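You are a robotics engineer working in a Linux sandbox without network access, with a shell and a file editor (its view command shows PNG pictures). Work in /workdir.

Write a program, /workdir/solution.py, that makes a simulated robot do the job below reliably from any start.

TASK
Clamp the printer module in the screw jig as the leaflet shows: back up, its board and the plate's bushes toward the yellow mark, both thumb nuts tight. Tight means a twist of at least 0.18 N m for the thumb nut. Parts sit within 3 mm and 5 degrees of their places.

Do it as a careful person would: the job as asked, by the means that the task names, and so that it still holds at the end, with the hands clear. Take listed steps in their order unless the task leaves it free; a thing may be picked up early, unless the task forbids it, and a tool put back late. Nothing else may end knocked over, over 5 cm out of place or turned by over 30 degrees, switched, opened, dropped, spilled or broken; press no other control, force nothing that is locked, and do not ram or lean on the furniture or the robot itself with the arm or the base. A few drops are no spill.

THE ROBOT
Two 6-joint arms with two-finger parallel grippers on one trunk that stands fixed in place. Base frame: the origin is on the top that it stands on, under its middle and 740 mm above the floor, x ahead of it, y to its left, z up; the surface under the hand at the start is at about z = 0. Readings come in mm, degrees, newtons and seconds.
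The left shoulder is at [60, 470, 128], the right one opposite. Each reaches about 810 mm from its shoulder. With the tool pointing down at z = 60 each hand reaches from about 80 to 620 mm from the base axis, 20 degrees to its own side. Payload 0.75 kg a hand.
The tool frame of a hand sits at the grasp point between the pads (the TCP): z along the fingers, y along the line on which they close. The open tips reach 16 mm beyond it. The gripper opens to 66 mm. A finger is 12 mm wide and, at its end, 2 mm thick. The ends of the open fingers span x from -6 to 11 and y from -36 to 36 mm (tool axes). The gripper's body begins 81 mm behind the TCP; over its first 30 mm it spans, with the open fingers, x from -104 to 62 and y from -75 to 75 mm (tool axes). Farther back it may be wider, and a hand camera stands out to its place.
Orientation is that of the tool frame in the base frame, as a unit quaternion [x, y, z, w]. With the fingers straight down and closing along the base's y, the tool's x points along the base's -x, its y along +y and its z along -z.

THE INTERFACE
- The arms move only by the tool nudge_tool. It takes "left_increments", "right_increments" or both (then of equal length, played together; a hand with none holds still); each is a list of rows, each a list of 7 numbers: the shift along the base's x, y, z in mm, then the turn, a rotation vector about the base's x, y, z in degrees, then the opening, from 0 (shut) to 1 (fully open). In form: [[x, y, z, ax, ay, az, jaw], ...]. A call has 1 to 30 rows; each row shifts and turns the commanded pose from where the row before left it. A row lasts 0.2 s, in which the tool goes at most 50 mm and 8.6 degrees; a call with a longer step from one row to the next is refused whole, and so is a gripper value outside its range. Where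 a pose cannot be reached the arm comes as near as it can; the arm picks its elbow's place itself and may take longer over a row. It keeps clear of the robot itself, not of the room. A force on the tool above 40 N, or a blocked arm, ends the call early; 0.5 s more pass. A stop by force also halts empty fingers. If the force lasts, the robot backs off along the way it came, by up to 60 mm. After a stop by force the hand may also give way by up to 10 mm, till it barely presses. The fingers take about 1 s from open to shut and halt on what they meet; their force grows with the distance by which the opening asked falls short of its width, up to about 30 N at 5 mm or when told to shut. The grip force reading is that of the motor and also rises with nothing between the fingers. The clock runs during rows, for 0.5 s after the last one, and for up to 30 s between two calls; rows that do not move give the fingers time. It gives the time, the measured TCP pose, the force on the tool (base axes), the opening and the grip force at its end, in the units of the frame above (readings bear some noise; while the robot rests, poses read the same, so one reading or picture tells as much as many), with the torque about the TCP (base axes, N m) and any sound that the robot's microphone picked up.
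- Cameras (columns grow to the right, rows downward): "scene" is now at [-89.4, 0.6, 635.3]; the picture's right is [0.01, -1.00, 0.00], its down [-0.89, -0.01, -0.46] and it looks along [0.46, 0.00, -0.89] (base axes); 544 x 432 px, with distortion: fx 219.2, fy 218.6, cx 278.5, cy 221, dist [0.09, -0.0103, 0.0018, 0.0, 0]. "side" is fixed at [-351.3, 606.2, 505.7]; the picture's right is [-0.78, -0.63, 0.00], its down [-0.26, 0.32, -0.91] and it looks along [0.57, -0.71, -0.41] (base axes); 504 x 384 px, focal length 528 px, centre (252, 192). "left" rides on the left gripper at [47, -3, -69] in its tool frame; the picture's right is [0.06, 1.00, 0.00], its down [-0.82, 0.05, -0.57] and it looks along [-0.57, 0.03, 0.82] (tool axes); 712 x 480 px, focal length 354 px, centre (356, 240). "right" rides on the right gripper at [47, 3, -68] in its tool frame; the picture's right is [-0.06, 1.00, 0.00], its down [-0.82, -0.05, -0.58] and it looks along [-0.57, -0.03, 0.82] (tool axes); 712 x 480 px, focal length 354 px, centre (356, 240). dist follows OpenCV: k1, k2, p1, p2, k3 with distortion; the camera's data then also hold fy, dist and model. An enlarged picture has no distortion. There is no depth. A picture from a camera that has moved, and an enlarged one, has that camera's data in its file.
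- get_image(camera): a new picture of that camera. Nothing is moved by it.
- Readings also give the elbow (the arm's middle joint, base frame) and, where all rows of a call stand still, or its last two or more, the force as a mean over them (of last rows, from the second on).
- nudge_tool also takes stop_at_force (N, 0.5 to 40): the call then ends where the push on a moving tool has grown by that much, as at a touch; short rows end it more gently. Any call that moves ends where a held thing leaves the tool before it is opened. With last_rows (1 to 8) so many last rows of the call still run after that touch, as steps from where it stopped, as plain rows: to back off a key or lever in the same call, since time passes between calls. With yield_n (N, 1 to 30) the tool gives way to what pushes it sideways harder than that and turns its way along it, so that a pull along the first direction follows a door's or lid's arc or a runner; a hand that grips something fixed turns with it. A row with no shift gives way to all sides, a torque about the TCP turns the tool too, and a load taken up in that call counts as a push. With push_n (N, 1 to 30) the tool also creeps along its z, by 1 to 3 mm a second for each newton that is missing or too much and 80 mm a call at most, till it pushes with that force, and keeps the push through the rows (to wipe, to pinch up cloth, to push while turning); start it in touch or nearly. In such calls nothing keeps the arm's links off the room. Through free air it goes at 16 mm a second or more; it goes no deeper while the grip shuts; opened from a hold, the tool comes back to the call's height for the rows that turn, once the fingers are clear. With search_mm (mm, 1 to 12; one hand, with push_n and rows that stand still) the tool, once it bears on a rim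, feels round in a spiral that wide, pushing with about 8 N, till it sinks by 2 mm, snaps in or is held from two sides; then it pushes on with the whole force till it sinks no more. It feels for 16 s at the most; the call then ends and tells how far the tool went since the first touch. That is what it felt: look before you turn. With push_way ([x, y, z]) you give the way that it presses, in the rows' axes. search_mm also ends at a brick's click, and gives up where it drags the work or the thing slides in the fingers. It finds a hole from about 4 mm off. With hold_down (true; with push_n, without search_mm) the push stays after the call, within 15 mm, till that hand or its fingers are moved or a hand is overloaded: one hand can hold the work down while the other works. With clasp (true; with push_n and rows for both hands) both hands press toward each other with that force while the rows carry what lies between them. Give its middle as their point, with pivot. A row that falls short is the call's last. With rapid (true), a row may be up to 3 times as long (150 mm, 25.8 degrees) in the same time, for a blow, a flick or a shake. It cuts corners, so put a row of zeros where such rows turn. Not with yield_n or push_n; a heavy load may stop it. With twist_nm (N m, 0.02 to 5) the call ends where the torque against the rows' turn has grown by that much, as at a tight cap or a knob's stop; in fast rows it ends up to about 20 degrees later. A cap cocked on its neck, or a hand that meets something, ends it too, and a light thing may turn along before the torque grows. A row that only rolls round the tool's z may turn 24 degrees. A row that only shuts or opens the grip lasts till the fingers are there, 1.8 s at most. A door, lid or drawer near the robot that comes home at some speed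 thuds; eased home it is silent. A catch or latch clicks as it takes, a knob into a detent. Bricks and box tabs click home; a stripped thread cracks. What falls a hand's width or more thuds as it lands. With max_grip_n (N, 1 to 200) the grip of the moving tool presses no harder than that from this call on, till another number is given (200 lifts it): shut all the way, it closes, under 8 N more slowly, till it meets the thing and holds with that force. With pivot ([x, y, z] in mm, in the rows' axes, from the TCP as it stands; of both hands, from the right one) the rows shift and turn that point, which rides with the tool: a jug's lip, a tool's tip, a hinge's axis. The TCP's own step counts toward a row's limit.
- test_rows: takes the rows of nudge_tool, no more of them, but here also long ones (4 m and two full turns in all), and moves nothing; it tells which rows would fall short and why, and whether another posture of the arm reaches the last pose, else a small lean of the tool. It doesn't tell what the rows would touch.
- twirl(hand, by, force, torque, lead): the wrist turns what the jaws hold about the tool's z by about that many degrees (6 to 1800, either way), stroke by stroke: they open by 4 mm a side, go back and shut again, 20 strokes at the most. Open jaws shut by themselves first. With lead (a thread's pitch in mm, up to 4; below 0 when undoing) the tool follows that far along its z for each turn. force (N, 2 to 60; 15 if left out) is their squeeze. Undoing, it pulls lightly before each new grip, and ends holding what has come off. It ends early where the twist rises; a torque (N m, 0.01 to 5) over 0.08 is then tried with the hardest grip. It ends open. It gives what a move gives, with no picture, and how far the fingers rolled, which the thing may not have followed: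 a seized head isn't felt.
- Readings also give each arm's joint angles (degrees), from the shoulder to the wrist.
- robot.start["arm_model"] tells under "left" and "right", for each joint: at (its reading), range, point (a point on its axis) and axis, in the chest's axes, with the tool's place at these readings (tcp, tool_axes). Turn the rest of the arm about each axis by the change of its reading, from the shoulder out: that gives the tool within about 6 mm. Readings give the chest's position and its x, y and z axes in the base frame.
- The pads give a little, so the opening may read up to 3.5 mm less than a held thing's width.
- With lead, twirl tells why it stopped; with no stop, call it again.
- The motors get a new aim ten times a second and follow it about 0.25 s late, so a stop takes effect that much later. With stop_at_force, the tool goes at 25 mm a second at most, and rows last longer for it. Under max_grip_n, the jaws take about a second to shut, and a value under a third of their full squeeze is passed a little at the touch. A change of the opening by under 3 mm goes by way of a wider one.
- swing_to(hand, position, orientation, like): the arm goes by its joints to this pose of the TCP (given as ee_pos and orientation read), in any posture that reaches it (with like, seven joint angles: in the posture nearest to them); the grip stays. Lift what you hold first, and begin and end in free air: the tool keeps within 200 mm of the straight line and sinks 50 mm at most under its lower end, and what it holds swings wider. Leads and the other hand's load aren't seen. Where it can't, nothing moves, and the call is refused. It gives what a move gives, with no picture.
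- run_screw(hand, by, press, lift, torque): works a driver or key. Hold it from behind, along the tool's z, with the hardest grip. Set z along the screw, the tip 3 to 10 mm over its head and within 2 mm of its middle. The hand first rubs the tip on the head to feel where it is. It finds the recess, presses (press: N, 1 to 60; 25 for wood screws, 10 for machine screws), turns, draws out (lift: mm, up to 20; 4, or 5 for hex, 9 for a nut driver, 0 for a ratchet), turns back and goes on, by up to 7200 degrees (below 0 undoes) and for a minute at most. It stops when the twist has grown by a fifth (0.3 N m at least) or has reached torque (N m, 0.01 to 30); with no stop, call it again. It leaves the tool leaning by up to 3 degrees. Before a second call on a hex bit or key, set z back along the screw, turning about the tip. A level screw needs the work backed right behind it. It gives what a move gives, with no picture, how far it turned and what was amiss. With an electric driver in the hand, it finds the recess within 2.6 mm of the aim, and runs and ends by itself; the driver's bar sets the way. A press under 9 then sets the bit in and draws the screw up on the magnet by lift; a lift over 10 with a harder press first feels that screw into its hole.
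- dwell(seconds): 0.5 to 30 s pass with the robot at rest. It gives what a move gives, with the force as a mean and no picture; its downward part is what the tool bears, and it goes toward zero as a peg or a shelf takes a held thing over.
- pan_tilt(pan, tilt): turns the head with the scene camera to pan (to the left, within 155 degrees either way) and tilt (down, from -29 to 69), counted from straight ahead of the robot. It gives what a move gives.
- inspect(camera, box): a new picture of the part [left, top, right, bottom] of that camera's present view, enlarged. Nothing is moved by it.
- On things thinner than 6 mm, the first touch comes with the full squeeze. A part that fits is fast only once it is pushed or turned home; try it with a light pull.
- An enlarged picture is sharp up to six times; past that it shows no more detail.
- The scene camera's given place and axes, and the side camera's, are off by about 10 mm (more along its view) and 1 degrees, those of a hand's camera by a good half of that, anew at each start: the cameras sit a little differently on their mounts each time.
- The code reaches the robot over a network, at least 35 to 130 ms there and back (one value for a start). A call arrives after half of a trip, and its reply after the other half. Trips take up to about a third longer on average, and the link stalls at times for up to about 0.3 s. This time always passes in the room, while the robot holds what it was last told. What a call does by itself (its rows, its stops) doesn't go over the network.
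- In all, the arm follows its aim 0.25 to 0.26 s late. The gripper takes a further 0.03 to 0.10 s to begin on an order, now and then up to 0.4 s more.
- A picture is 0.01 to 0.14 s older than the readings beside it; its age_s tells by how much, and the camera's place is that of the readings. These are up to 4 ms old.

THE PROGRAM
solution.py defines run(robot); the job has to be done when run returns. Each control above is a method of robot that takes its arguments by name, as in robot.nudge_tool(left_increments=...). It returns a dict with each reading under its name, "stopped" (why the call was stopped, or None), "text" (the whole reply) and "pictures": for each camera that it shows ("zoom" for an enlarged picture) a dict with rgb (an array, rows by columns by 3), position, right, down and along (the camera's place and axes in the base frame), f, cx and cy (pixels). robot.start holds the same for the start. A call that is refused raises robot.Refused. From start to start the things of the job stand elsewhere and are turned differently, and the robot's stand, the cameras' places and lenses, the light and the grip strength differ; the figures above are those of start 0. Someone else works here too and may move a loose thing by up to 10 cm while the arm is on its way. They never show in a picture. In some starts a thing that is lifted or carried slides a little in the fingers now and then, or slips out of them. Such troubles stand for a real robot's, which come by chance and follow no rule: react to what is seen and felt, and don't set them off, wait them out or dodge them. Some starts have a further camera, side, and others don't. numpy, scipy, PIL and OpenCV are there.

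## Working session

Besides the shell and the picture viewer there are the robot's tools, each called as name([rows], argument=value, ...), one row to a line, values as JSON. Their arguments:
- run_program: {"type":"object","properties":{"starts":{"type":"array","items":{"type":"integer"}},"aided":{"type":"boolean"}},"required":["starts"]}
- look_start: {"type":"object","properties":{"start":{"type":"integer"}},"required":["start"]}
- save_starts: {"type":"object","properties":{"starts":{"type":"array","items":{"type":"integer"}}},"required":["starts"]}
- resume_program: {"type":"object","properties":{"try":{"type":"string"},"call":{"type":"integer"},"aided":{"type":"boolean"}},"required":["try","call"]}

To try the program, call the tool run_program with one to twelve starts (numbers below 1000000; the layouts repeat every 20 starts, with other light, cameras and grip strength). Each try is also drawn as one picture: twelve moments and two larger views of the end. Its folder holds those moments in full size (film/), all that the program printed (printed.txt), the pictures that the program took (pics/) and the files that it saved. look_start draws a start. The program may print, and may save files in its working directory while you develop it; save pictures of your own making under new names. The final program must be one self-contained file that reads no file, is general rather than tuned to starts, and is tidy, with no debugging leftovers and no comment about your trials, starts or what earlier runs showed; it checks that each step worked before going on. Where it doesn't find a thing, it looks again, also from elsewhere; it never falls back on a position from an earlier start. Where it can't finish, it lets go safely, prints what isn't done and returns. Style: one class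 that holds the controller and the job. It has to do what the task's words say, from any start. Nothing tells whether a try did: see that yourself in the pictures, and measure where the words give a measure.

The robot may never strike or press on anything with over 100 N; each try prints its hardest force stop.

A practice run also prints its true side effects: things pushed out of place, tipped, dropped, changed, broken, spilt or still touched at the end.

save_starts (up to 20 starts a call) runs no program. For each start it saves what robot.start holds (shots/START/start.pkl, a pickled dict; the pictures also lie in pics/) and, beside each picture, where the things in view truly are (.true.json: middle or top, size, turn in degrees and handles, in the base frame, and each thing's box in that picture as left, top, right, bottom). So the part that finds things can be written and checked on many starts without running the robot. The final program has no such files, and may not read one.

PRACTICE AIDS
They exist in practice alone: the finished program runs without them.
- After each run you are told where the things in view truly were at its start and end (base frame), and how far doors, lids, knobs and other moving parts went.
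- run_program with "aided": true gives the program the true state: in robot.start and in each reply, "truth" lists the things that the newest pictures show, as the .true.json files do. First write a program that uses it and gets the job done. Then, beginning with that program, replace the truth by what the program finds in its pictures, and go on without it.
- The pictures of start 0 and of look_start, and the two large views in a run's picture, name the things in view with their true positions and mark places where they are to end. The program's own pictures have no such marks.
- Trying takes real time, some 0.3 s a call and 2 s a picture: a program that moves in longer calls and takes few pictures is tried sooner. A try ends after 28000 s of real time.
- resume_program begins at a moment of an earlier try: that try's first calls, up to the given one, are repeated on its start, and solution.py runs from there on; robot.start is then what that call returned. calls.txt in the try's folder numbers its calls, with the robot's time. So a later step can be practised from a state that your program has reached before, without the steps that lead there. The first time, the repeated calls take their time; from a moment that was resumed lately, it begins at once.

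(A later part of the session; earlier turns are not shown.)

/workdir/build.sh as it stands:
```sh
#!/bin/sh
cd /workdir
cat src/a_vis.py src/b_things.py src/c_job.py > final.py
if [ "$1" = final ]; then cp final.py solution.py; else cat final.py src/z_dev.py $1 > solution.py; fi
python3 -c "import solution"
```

View /workdir/w/m.png

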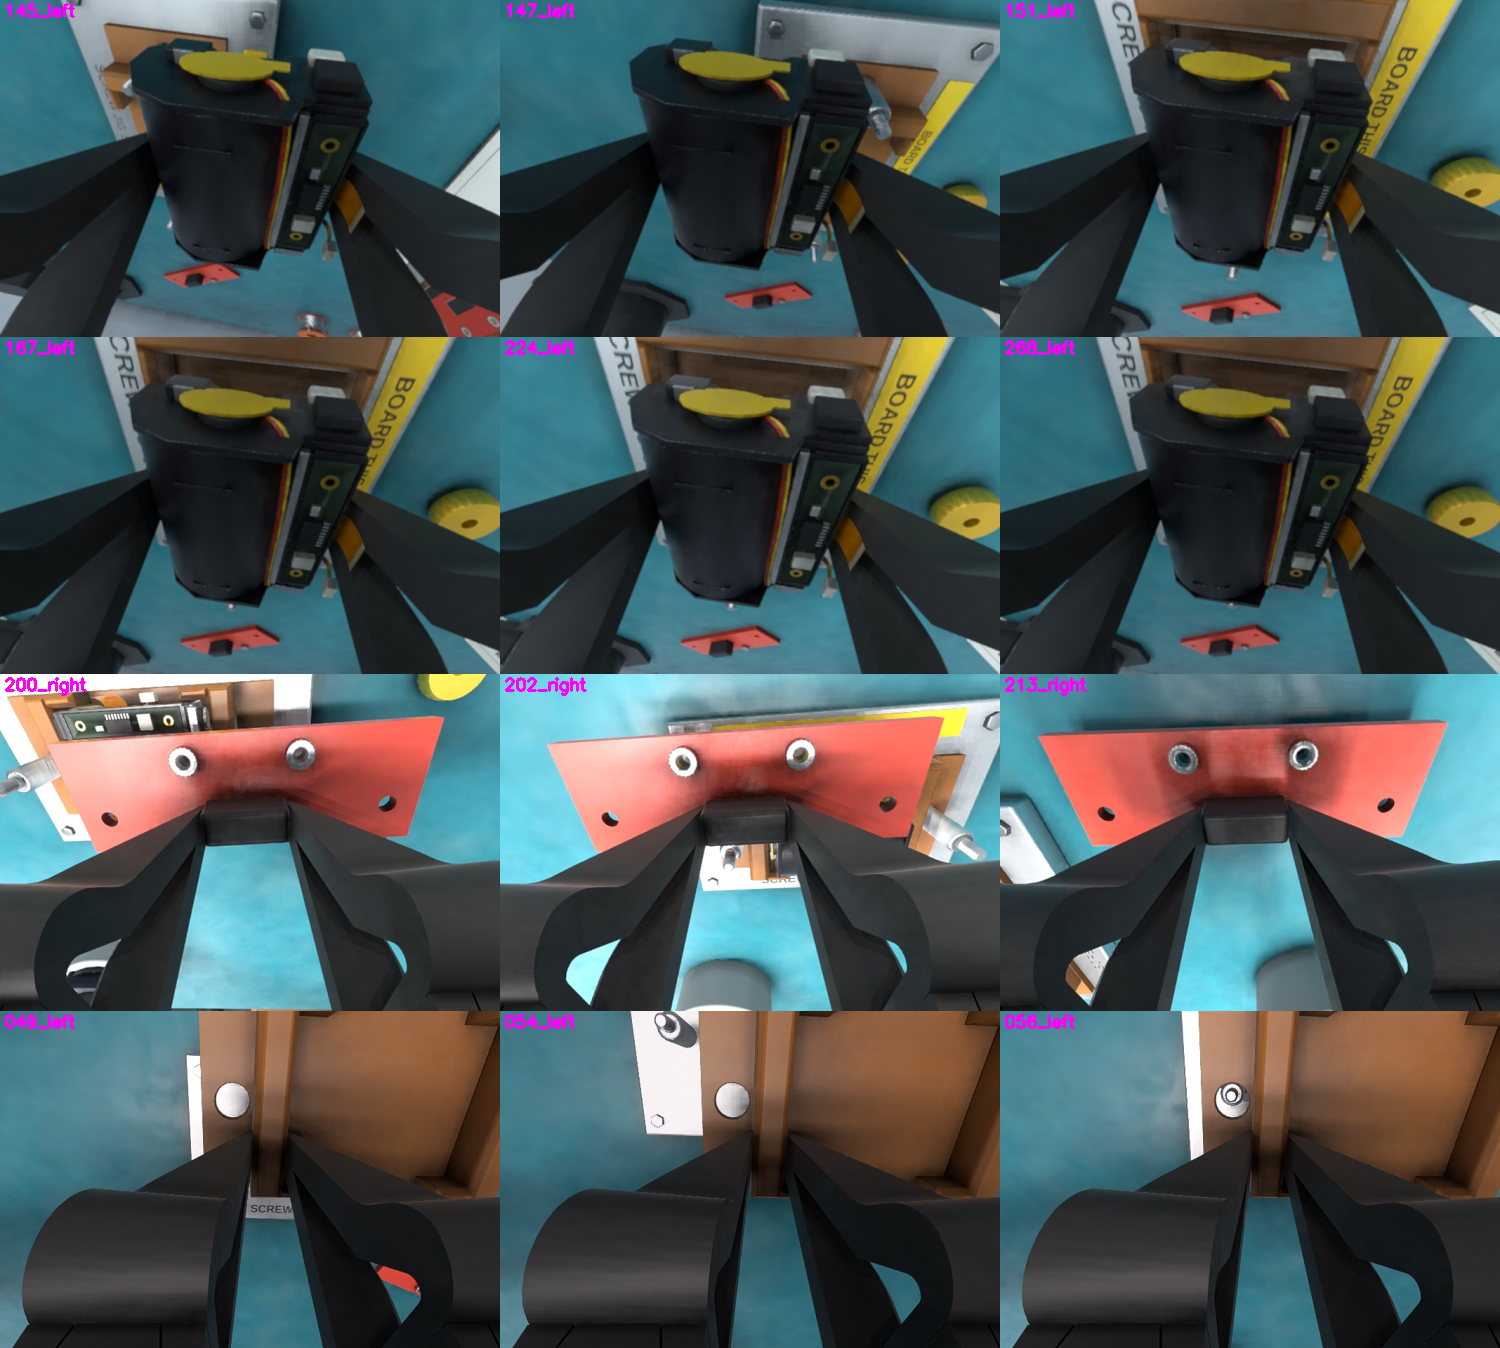

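```bash
cd /workdir && grep -c "" /dev/null; for f in $(grep -l "does not get where" runs/03[3-9]*/notes.txt runs/04*/notes.txt); do echo == $f; grep -B6 -m1 "does not get where" $f | cut -c1-190; done | head -90; grep -l "does not go into" runs/03[3-9]*/notes.txt runs/04*/notes.txt; echo; grep -c blocked runs/03[89]*/notes.txt runs/046*/notes.txt | grep -v ":0"
```

```text
0
== runs/043_start5/notes.txt
[160|391]     step r 20.0 left [-0.5  -0.73 -0.84  0.06  0.08 -0.12] lag [-0.08 -2.4  -0.26  0.48  0.01  0.06] F [1.1, 0.6, -7.1]
[161|392]     step r 21.5 left [ 0.    0.26  0.25  0.06  0.08 -0.12] lag [-0.14 -2.37 -0.49  0.48  0.17  0.12] F [-0.6, 0.3, -6.7]
[163|397] nudge_tool ["right hand out of reach, approached as far as the arm can: row 16 (row 16: the arm would meet the robot's body; short by 35.0 mm and 2.0 degrees)"]
[163|397]     step r 318.0 left [-65.95 171.92  18.35  48.45 -12.09  37.63] lag [  9.85  10.62 -23.78   5.55 -21.78 -45.36] F [4.1, -13.6, 0.8]
[164|398] nudge_tool ["right hand out of reach, approached as far as the arm can: row 1 (row 1: the arm would meet the robot's body; short by 21.0 mm and 8.0 degrees)"]
[164|398]     step r 185.1 left [-65.67 171.62  18.45  48.45 -12.09  37.63] lag [  9.81  10.57 -23.71   5.55 -21.78 -45.4 ] F [4.1, -12.5, 0.4]
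[164|398] TROUBLE the right hand does not get where it has to go
runs/046_start4009/notes.txt

runs/038_start3000/notes.txt:2
runs/038_start3003/notes.txt:1
runs/038_start3006/notes.txt:1
runs/039_start3114/notes.txt:1
runs/039_start3115/notes.txt:1
runs/046_start4000/notes.txt:1
runs/046_start4007/notes.txt:1
runs/046_start4009/notes.txt:7
```

```bash
cd /workdir && grep -h Setback runs/035_*/printed.txt | sort | uniq -c; awk '/PLAN module/{p=1} p' runs/046_start4009/notes.txt | grep -E "dip|blocked|see (jig|nest)|slid|TROUBLE" | head -42 | cut -c1-170; ./build.sh
```

```text
      5 Setback: the left arm was stopped
      2 Setback: the nest has turned too far in the fingers
      1 Setback: the nest is not in the hand as it should be
      5 Setback: the nest is not where it was
      1 Setback: the nut 1 is not in the hand as it should be
      1 Setback: the nut 2 is not where it was
      2 Setback: the plate does not go into its place
      1 Setback: the plate is not where it was
      3 Setback: the right arm was stopped
[225|296]   see jig l sup 0.99 n 158 sur 0.63 [-1.53  0.76  0.06  0.12 -0.06  0.15] 
[227|299]   see jig l sup 0.96 n 77 sur 0.79 [ 0.01 -0.19 -0.37  0.09  0.42 -0.25] 
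[229|302]   see jig l sup 1.0 n 28 sur 0.51 [-0.25  0.14 -0.72  0.02  0.02  0.03] 
[231|304]   see jig l sup 0.99 n 169 sur 0.6 [ 0.04 -0.19  0.42  0.29 -0.04  0.1 ] 
[240|318]     dip  [0.43 0.   0.   0.  ] -> [-0.22  0.85 19.02 -0.14  0.65 -0.31] -0.06 [0.0, -1.1, 2.7]
[241|319]     dip  [0.43 0.   0.   0.  ] -> [-0.97  0.19 12.89 -0.49  1.29 -0.25] -0.33 [-7.8, 12.9, -0.4]
[244|323]     dip  [0.25 0.   0.   0.  ] -> [ 0.05  0.48  1.55 -0.09  0.03  0.08] 0.12 [-1.2, 4.8, 2.1]
[244|323]   slid in [ 0.05  0.48  1.55 -0.09  0.03  0.08]
[249|329]   see jig l sup 0.97 n 277 sur 0.64 [-0.5  -0.25 -0.42  0.23 -0.03  0.03] 
[271|372]   see jig r sup 0.77 n 213 sur 0.86 [ 0.34 -4.97  2.36 -0.11  0.21  1.34] 
[273|375]   see jig r sup 0.9 n 171 sur 0.99 [ 1.69 -0.8  -0.17 -0.13 -0.42  0.06] 
[275|377]   see jig r sup 0.67 n 62 sur 0.68 [-0.56  0.32  0.86  0.14 -0.03  0.02] 
[277|379]   see jig r sup 0.71 n 54 sur 0.25 [ 0.08  0.07 -0.12 -0.13 -0.03 -0.01] 
[280|383]     dip  [0.42 0.   0.   0.  ] -> [ 1.02 -0.26 10.36  0.09 -0.42 -0.04] -0.08 [-8.8, -14.1, -2.5]
[281|385]     dip  [0.2 0.  0.  0. ] -> [ 0.69 -0.44  7.95 -0.02 -0.54 -0.02] -0.09 [-0.7, -2.6, 1.5]
[283|388]     dip  [0.42 0.   0.   0.  ] -> [ 0.78 -0.4   0.51 -0.16 -0.42 -0.13] 0.2 [-9.9, -19.3, 2.4]
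[284|389]     dip  [0.42 0.   0.   0.  ] -> [ 0.85 -0.34  0.3  -0.27 -0.54 -0.15] 0.46 [-11.0, -19.7, 4.4]
[285|391]     dip  [0.42 0.   0.   0.  ] -> [ 0.99 -0.24 -0.18 -0.27 -0.65 -0.15] 0.78 [-5.9, -13.0, 6.7]
[286|392]     dip  [0.42 0.   0.   0.  ] -> [ 1.05 -0.23 -1.07 -0.27 -0.77 -0.15] 1.08 [-5.7, -12.9, 9.3]
[286|392]   slid in [ 1.05 -0.23 -1.07 -0.27 -0.77 -0.15]
[291|398]   see jig r sup 1.0 n 39 sur 0.2 [ 0.19  0.06 -0.22  0.06 -0.05 -0.04] 
[309|426]   see jig r sup 0.93 n 230 sur 0.9 [-0.67  0.34  2.25 -0.19  0.29  0.14] 
[311|428]   see jig r sup 0.98 n 261 sur 0.8 [-1.13 -0.4  -0.73 -0.17  0.13  0.07] 
[313|431]   see jig r sup 0.87 n 163 sur 0.65 [-0.42  0.28  0.2  -0.17  0.02 -0.22] 
[315|433]   see jig r sup 0.87 n 165 sur 0.36 [-0.07 -0.18 -0.13 -0.12 -0.1   0.04] 
[319|439]     dip  [0.47 0.   0.   0.  ] -> [-0.41 -0.09  8.28 -0.1   0.64 -0.07] -0.12 [-5.3, -9.1, -1.3]
[320|440]     dip  [0.47 0.   0.   0.  ] -> [-0.67 -0.32  4.57 -0.04  1.   -0.05] 0.03 [-5.4, -8.1, 0.6]
[321|442]     dip  [0.24 0.   0.   0.  ] -> [-0.67 -0.32  4.57 -0.04  1.   -0.05] 0.27 [-2.6, -4.3, 5.6]
[322|443]     dip  [0.24 0.   0.   0.  ] -> [-0.67 -0.32  4.57 -0.04  1.   -0.05] 0.52 [-1.1, -0.7, 11.0]
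[324|450]     dip  [-0.82 -0.   -0.   -0.  ] -> [ -1.43  -1.32   3.13   1.17   3.27 111.45] -3.07 [5.5, 8.9, -13.6]
[328|456]   see jig r sup 0.99 n 196 sur 0.95 [ 0.7  -0.05  0.15  0.28 -0.25  0.29] 
[336|472]   see jig r sup 0.98 n 201 sur 0.83 [ 0.14 -0.15 -0.24  0.29 -0.32  0.2 ] 
[343|486]   see jig r sup 0.99 n 211 sur 1.19 [ 0.43 -0.76 -0.25  0.16 -0.34  0.52] 
[350|501]   see jig r sup 0.99 n 222 sur 0.86 [-0.23 -0.12 -0.47  0.3  -0.24  0.17] 
[358|517]   see jig r sup 0.98 n 227 sur 0.98 [ 0.59 -0.42 -0.1   0.23 -0.29  0.31] 
[366|533]   see jig r sup 0.98 n 231 sur 0.86 [-0.01 -0.64 -0.29  0.3  -0.27  0.16] 
[375|550]   see jig r sup 0.97 n 229 sur 0.85 [ 0.17  0.33  0.08  0.26 -0.36  0.12] 
[406|599]   see jig l sup 0.9 n 153 sur 0.54 [-0.66 -0.17 -0.38 -0.09  0.17  0.37] 
[408|602]   see jig l sup 1.0 n 139 sur 0.9 [-0.65 -0.28  0.56 -0.3   0.1  -0.2 ] 
[410|604]   see jig l sup 0.91 n 85 sur 0.51 [ 0.3  -0.67  0.05 -0.1   0.   -0.09] 
[414|608]   see jig l sup 0.86 n 93 sur 0.41 [ 0.32  0.17  0.03  0.   -0.06 -0.  ] 
[416|610]   see jig l sup 0.87 n 97 sur 0.19 [0.09 0.05 0.06 0.01 0.05 0.01] 
```

run_program(starts=[4019,4024,4015], aided=true)

```text
start 4019: the program ran to its end; ended at 600 s after 397 calls; force stops 0; side effects: none; picture: runs/051_start4019/film.png
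truly, at the start (base frame, mm): module nest middle [94.0, 181.0, 11.0], turned 125.0 degrees; bare printer module middle [243.0, 102.0, 16.0], turned 108.0 degrees; guide plate middle [275.0, -447.0, 11.0], turned 82.0 degrees; thumb nut middle [250.0, -248.0, 8.0], turned -54.0 degrees; thumb nut middle [316.0, -22.0, 8.0], turned 148.0 degrees; screw jig leaflet middle [504.0, -61.0, 133.0], turned -92.0 degrees; solder reel middle [415.0, -510.0, 15.0], turned 130.0 degrees; solder reel middle [525.0, -540.0, 15.0], turned 170.0 degrees; pink display cloth middle [494.0, 338.0, 20.0]; solder reel middle [445.0, -600.0, 15.0], turned 90.0 degrees; top case middle [215.0, 400.0, 16.0], turned -88.0 degrees
truly, at the end (base frame, mm): module nest middle [215.0, -90.0, 23.0], turned -90.0 degrees; bare printer module middle [218.0, -90.0, 33.0], turned 90.0 degrees; guide plate middle [222.0, -90.0, 60.0], turned -90.0 degrees; thumb nut middle [215.0, -148.0, 63.0], turned 35.0 degrees; thumb nut middle [215.0, -32.0, 63.0], turned -131.0 degrees; printer cover middle [365.0, 510.0, 18.0], turned -86.0 degrees; top case middle [215.0, 400.0, 16.0], turned -88.0 degrees; pink display cloth middle [494.0, 338.0, 20.0]; solder reel middle [415.0, -510.0, 15.0], turned 130.0 degrees; display middle [265.0, 525.0, 5.0], turned -93.0 degrees; keypad middle [170.0, 525.0, 7.0], turned -85.0 degrees; solder reel middle [525.0, -540.0, 15.0], turned 170.0 degrees; solder reel middle [445.0, -600.0, 15.0], turned 90.0 degrees; terminal leaflet middle [539.0, 660.0, 133.0], turned -90.0 degrees; bottom case middle [245.0, 660.0, 25.0], turned -90.0 degrees; screw jig leaflet middle [504.0, -61.0, 133.0], turned -92.0 degrees
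The module is clamped and both nuts are tight.
troubles ['the left arm was stopped', 'the nut 2 is not where it was']

start 4024: the program ran to its end; ended at 573 s after 367 calls; force stops 0; side effects: none; picture: runs/051_start4024/film.png
truly, at the start (base frame, mm): module nest middle [246.0, 227.0, 11.0], turned 58.0 degrees; bare printer module middle [436.0, 130.0, 16.0], turned 85.0 degrees; guide plate middle [184.0, -243.0, 11.0], turned 66.0 degrees; thumb nut middle [430.0, -131.0, 8.0], turned 49.0 degrees; thumb nut middle [354.0, -232.0, 8.0], turned -166.0 degrees; screw jig leaflet middle [608.0, -111.0, 133.0], turned -90.0 degrees; top case middle [315.0, 400.0, 16.0], turned -88.0 degrees; pink display cloth middle [594.0, 338.0, 20.0]
truly, at the end (base frame, mm): module nest middle [315.0, -90.0, 23.0], turned -90.0 degrees; bare printer module middle [319.0, -88.0, 33.0], turned 90.0 degrees; guide plate middle [322.0, -90.0, 60.0], turned -90.0 degrees; thumb nut middle [315.0, -148.0, 63.0], turned 141.0 degrees; thumb nut middle [315.0, -32.0, 63.0], turned -93.0 degrees; top case middle [315.0, 400.0, 16.0], turned -88.0 degrees; display middle [365.0, 525.0, 5.0], turned -93.0 degrees; keypad middle [270.0, 525.0, 7.0], turned -85.0 degrees; printer cover middle [465.0, 510.0, 18.0], turned -86.0 degrees; solder reel middle [515.0, -510.0, 15.0], turned 130.0 degrees; pink display cloth middle [594.0, 338.0, 20.0]; bottom case middle [345.0, 660.0, 25.0], turned -90.0 degrees; solder reel middle [545.0, -600.0, 15.0], turned 90.0 degrees; screw jig leaflet middle [608.0, -111.0, 133.0], turned -90.0 degrees; solder reel middle [625.0, -540.0, 15.0], turned 170.0 degrees; terminal leaflet middle [639.0, 660.0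, 133.0], turned -90.0 degrees
The module is clamped and both nuts are tight.
troubles []

start 4015: the program ran to its end; ended at 536 s after 353 calls; force stops 0; side effects: none; picture: runs/051_start4015/film.png
truly, at the start (base frame, mm): module nest middle [229.0, 240.0, 11.0], turned -172.0 degrees; bare printer module middle [398.0, 184.0, 16.0], turned 106.0 degrees; guide plate middle [302.0, -345.0, 11.0], turned -136.0 degrees; thumb nut middle [415.0, -158.0, 8.0], turned 30.0 degrees; thumb nut middle [425.0, -67.0, 8.0], turned 89.0 degrees; screw jig leaflet middle [616.0, -9.0, 133.0], turned -87.0 degrees; top case middle [315.0, 450.0, 16.0], turned -88.0 degrees; solder reel middle [515.0, -460.0, 15.0], turned 130.0 degrees
truly, at the end (base frame, mm): module nest middle [315.0, -40.0, 23.0], turned -90.0 degrees; bare printer module middle [317.0, -39.0, 33.0], turned 90.0 degrees; guide plate middle [322.0, -40.0, 60.0], turned -90.0 degrees; thumb nut middle [315.0, -98.0, 63.0], turned 131.0 degrees; thumb nut middle [315.0, 18.0, 63.0], turned 168.0 degrees; top case middle [315.0, 450.0, 16.0], turned -88.0 degrees; solder reel middle [515.0, -460.0, 15.0], turned 130.0 degrees; display middle [365.0, 575.0, 5.0], turned -93.0 degrees; keypad middle [270.0, 575.0, 7.0], turned -85.0 degrees; printer cover middle [465.0, 560.0, 18.0], turned -86.0 degrees; pink display cloth middle [594.0, 388.0, 20.0]; solder reel middle [545.0, -550.0, 15.0], turned 90.0 degrees; solder reel middle [625.0, -490.0, 15.0], turned 170.0 degrees; bottom case middle [345.0, 710.0, 25.0], turned -90.0 degrees
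The module is clamped and both nuts are tight.
troubles []
```

```bash
cd /workdir; cp final_050.py solution.py; grep -E "handsaw|placed [a-z]|see.* s sup|blocked" runs/051_start4024/notes.txt | grep -v "true \[" | cut -c1-170 | head -20; awk '/PLAN nest/{p=1} /handsaw nest/{p=0} p' runs/051_start4024/notes.txt | grep -E "step|true|stud" | sed -n '6,24p' | cut -c1-200;  awk '/PLAN plate/{p=1} /handsaw plate/{p=0} p' runs/051_start4019/notes.txt | grep -E "step|true|stud" | sed -n '6,22p' | cut -c1-200
```

```text
[74|101] handsaw nest [ 0.32  0.59  0.69  0.23  0.16 -0.22]
[75|101]   see nest s sup 0.92 n 200 sur 0.96 [ 0.03 -0.6  -0.   -0.47 -0.19 -0.  ] 
[75|101] placed nest True [ 0.39  0.43  0.33 -0.03 -0.07 -0.23]
[121|165] handsaw module [-1.53  0.54  0.17 -0.09  0.13 -0.03]
[122|165]   see jig s sup 0.97 n 312 sur 0.29 [ 0.13  0.07 -0.08 -0.07  0.05  0.05] 
[122|165]   see module s sup 0.83 n 80 sur 0.38 [0.01 0.17 0.25 0.06 0.01 0.05] 
[122|165] placed module True [-1.55  0.62  0.42  0.06  0.17  0.01]
[173|241] handsaw plate [-0.52 -0.41 -0.33 -0.15  0.15 -0.1 ]
[174|241]   see jig s sup 0.99 n 249 sur 0.3 [-0.   -0.01 -0.13  0.03  0.08  0.09] 
[174|241]   see plate s sup 1.0 n 202 sur 0.52 [-0.12  0.09  0.33 -0.17 -0.13 -0.04] 
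[174|241] placed plate True [-0.58 -0.15 -0.28 -0.21  0.11 -0.11]
[367|572]   see jig s sup 0.97 n 238 sur 0.32 [-0.01  0.01 -0.1   0.02  0.11  0.11] 
[367|572]   see nest s sup 0.93 n 120 sur 0.46 [-0.03 -0.25  0.16 -0.01 -0.14 -0.06] 
[367|572]   see plate s sup 1.0 n 184 sur 0.51 [-0.06 -0.12  0.02 -0.26 -0.04 -0.01] 
[367|572]   see nut 2 s sup 0.83 n 43 sur 0.65 [-0.21 -0.23  0.31  0.05 -0.05  0.  ] 
[367|572]   see+ nut 2 s sup 0.81 n 43 sur 0.29 [-0.41 -0.4   0.03  0.06 -0.04 -0.05] 
[367|572]   see nut 1 s sup 0.89 n 50 sur 0.72 [ 0.06 -0.37  0.31  0.09  0.01 -0.01] 
[367|572]   see+ nut 1 s sup 0.89 n 50 sur 0.32 [ 0.04 -0.63  0.01  0.08 -0.    0.  ] 
[31|37]     step l 24.3 left [ 0.06  0.97 -0.37  0.09  0.02 -0.15] lag [ 0.04 -0.07  0.18  0.04 -0.36 -0.22] F [1.2, -1.2, 4.5]
[34|41]     step l 25.0 left [-1.09  0.43 -0.18 -0.11  0.06  0.19] lag [ 0.   -2.2  -0.55  0.    0.03  0.23] F [0.2, 0.7, -8.1]
[36|43]     step l 20.0 left [-0.01 -0.06  1.19  0.09 -0.02 -0.01] lag [ 0.05 -2.16 -0.91 -0.22  0.43  0.26] F [-1.0, -0.2, -8.8]
[37|44]     step l 42.8 left [ 0.48 -0.81 -0.33 -0.03  0.04 -0.08] lag [ 0.04 -1.93 -1.   -0.11  0.27  0.09] F [-0.2, -1.6, -7.2]
[40|53]     step l 251.7 left [ 0.45 -1.3   5.12 -0.7  -0.28 -0.35] lag [ 0.09 -0.65 -0.71 -0.07 -0.11 -0.35] F [-9.5, 21.8, -5.7]
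[41|53]   true [('nest', [357.0, -91.0, 92.0], -89.0, 2)] est [359.   -90.01  81.94] off [-0.4  42.05 69.93  0.11  0.63  0.81] placed
[42|55]     step l 75.5 left [-0.16 -1.19  3.37 -0.28 -0.04 -0.18] lag [ 0.12 -0.07 -1.71 -0.06  0.6  -0.12] F [-3.8, 12.9, -2.4]
[43|55]   true [('nest', [287.0, -118.0, 84.0], -90.0, 1)] est [ 288.92 -117.9    74.6 ] off [ 27.05 -28.3   62.61   0.09   0.35   0.14] placed
[44|57]     step l 39.4 left [ 1.17 -0.38  4.16 -0.41 -0.4  -0.05] lag [-0.11 -3.19  0.09 -0.1  -0.46 -0.22] F [5.2, -14.0, -2.1]
[45|58]     step l 4.3 left [-0.09 -0.24  2.34  0.04 -0.18  0.12] lag [-0.03 -2.87 -0.43 -0.29  0.09 -0.1 ] F [4.8, -13.8, -2.0]
[46|58]   true [('nest', [315.0, -90.0, 85.0], -90.0, 1)] est [317.24 -89.6   75.19] off [-0.73  0.39 63.19 -0.32  0.14 -0.01] placed
[47|60]     step l 20.9 left [-0.55 -0.9   5.4  -0.36 -0.2  -0.07] lag [ 0.21 -0.56 -0.19 -0.19 -0.08  0.02] F [1.6, -2.5, 2.8]
[48|61]     step l 5.5 left [ 0.23  0.84 -0.41 -0.14 -0.08  0.06] lag [ 0.08 -3.27 -0.18 -0.24 -0.29  0.15] F [6.6, -13.7, -2.9]
[49|61]   stud True [-0.8  0.2]
[49|61]   true [('nest', [315.0, -92.0, 65.0], -90.0, 1)] est [316.1  -90.83  55.12] off [ 1.63 -0.52 43.13 -0.    0.54 -0.11] placed
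[57|73]     step l 8.3 left [-0.5  -0.15  0.84 -0.31 -0.12  0.11] lag [ 0.13 -3.35  0.48 -0.21 -0.68  0.29] F [8.2, -22.0, -1.3]
[58|74]     step l 5.5 left [-0.45 -0.32 -1.03  0.06 -0.01 -0.06] lag [ 0.19 -2.88 -0.06 -0.19 -0.27  0.04] F [7.3, -19.1, 0.0]
[59|75]     step l 7.3 left [ 0.13  0.1   4.29 -0.16 -0.   -0.06] lag [ 0.08 -0.6  -0.13 -0.07  0.07 -0.16] F [1.7, -4.1, 4.0]
[60|77]     step l 2.0 left [ 0.19 -0.4   0.06 -0.32 -0.23  0.28] lag [ 0.12 -3.19  0.35 -0.24 -0.73  0.3 ] F [1.1, -3.4, -5.6]
[153|205]     step r 25.0 left [ 0.38 -0.61 -0.43 -0.2  -0.22 -0.13] lag [ 0.23 -0.06  0.23 -0.03 -0.41  0.23] F [1.3, -1.1, 5.1]
[156|209]     step r 25.0 left [-0.45  0.81  0.02  0.15 -0.19  0.2 ] lag [ 0.08 -1.51 -0.57 -0.01  0.06 -0.04] F [1.1, 1.2, -8.5]
[158|211]     step r 20.0 left [-0.02  0.62  1.04 -0.02  0.26  0.13] lag [ 0.26 -1.31 -0.97 -0.17  0.64  0.2 ] F [0.2, -0.7, -10.0]
[159|213]     step r 47.7 left [ 0.27 -0.74 -0.79  0.2  -0.28 -0.28] lag [-0.14 -1.45 -0.56  0.05 -0.11 -0.07] F [1.3, 1.1, -8.4]
[162|223]     step r 287.0 left [0.61 2.03 1.   0.16 0.02 0.17] lag [ 0.18  0.14 -1.19 -0.06  0.24 -0.31] F [-2.9, -9.6, -2.9]
[163|223]   true [('plate', [203.0, -156.0, 102.0], -87.0, 4)] est [ 194.06 -177.09   82.67] off [82.09  0.12 33.27 -3.99 -0.29 -0.02] UNPLACED
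[164|226]     step r 114.2 left [ 0.45 -0.49  1.82  0.26 -0.16 -0.25] lag [ 0.14 -0.33 -0.71 -0.18  0.06  0.31] F [-3.0, -12.5, -3.8]
[165|226]   true [('plate', [227.0, -44.0, 96.0], -87.0, 3)] est [203.93 -47.83  85.32] off [-46.4    4.73  35.84  -1.97   2.7    3.09] placed
[166|228]     step r 46.7 left [-0.31  1.16  1.65  0.37 -0.24 -0.23] lag [ 0.33 -2.32  0.01 -0.3  -0.24  0.64] F [5.4, 12.9, 0.2]
[167|228]   true [('plate', [220.0, -91.0, 87.0], -90.0, 0)] est [197.42 -95.04  76.65] off [ 1.13 -1.91 27.2  -0.27 -0.29  0.3 ] placed
[168|230]     step r 9.9 left [-0.14  1.62  3.09  0.24  0.01  0.01] lag [-0.13 -0.23 -0.43 -0.1   0.2   0.25] F [0.2, 2.9, 4.6]
[169|231]     step r 3.5 left [ 0.55 -0.65  0.22 -0.13 -0.32  0.36] lag [-0.06 -2.31 -0.69 -0.16  0.11  0.11] F [-0.7, -1.4, -7.9]
[170|231]   true [('plate', [221.0, -90.0, 77.0], -90.0, 0)] est [198.69 -93.41  66.89] off [-0.45 -0.82 17.44 -0.2   0.13 -0.35] placed
[175|238]     step r 3.6 left [-0.03  0.12 -0.24 -0.02 -0.03  0.1 ] lag [ 0.01 -2.18 -0.09 -0.22 -0.05  0.23] F [4.2, 10.7, -2.2]
[176|240]     step r 3.8 left [-0.36  0.36 -0.01  0.07  0.18  0.18] lag [-0.03 -0.16 -0.12  0.05 -0.06 -0.08] F [-0.8, -5.2, 2.1]
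[182|248]     step r 20.0 left [ 0.92 -0.9   0.07 -0.28 -0.25 -0.25] lag [ 0.01 -2.18 -0.82 -0.17  0.36  0.18] F [0.8, 0.1, -6.8]
[183|249]     step r 12.8 left [ 1.11  0.92  0.29 -0.   -0.17  0.26] lag [-0.03 -2.06 -1.03 -0.06  0.24 -0.29] F [-0.8, 0.1, -7.3]
```

```bash
cd /workdir && cmp solution.py final_050.py && echo SAME && wc -l solution.py && python3 -m py_compile solution.py && grep -n -i -E "open\(|pickle|truth|start [0-9]|debug|TODO|imwrite|\.save" solution.py; ls
```

```text
SAME
1573 solution.py
__pycache__
build.sh
final.py
final_035.py
final_050.py
pics
runs
shots
solution.py
src
src_013
src_016
src_017
src_022
src_027
src_033
src_035
src_039
src_046
start0
w
```

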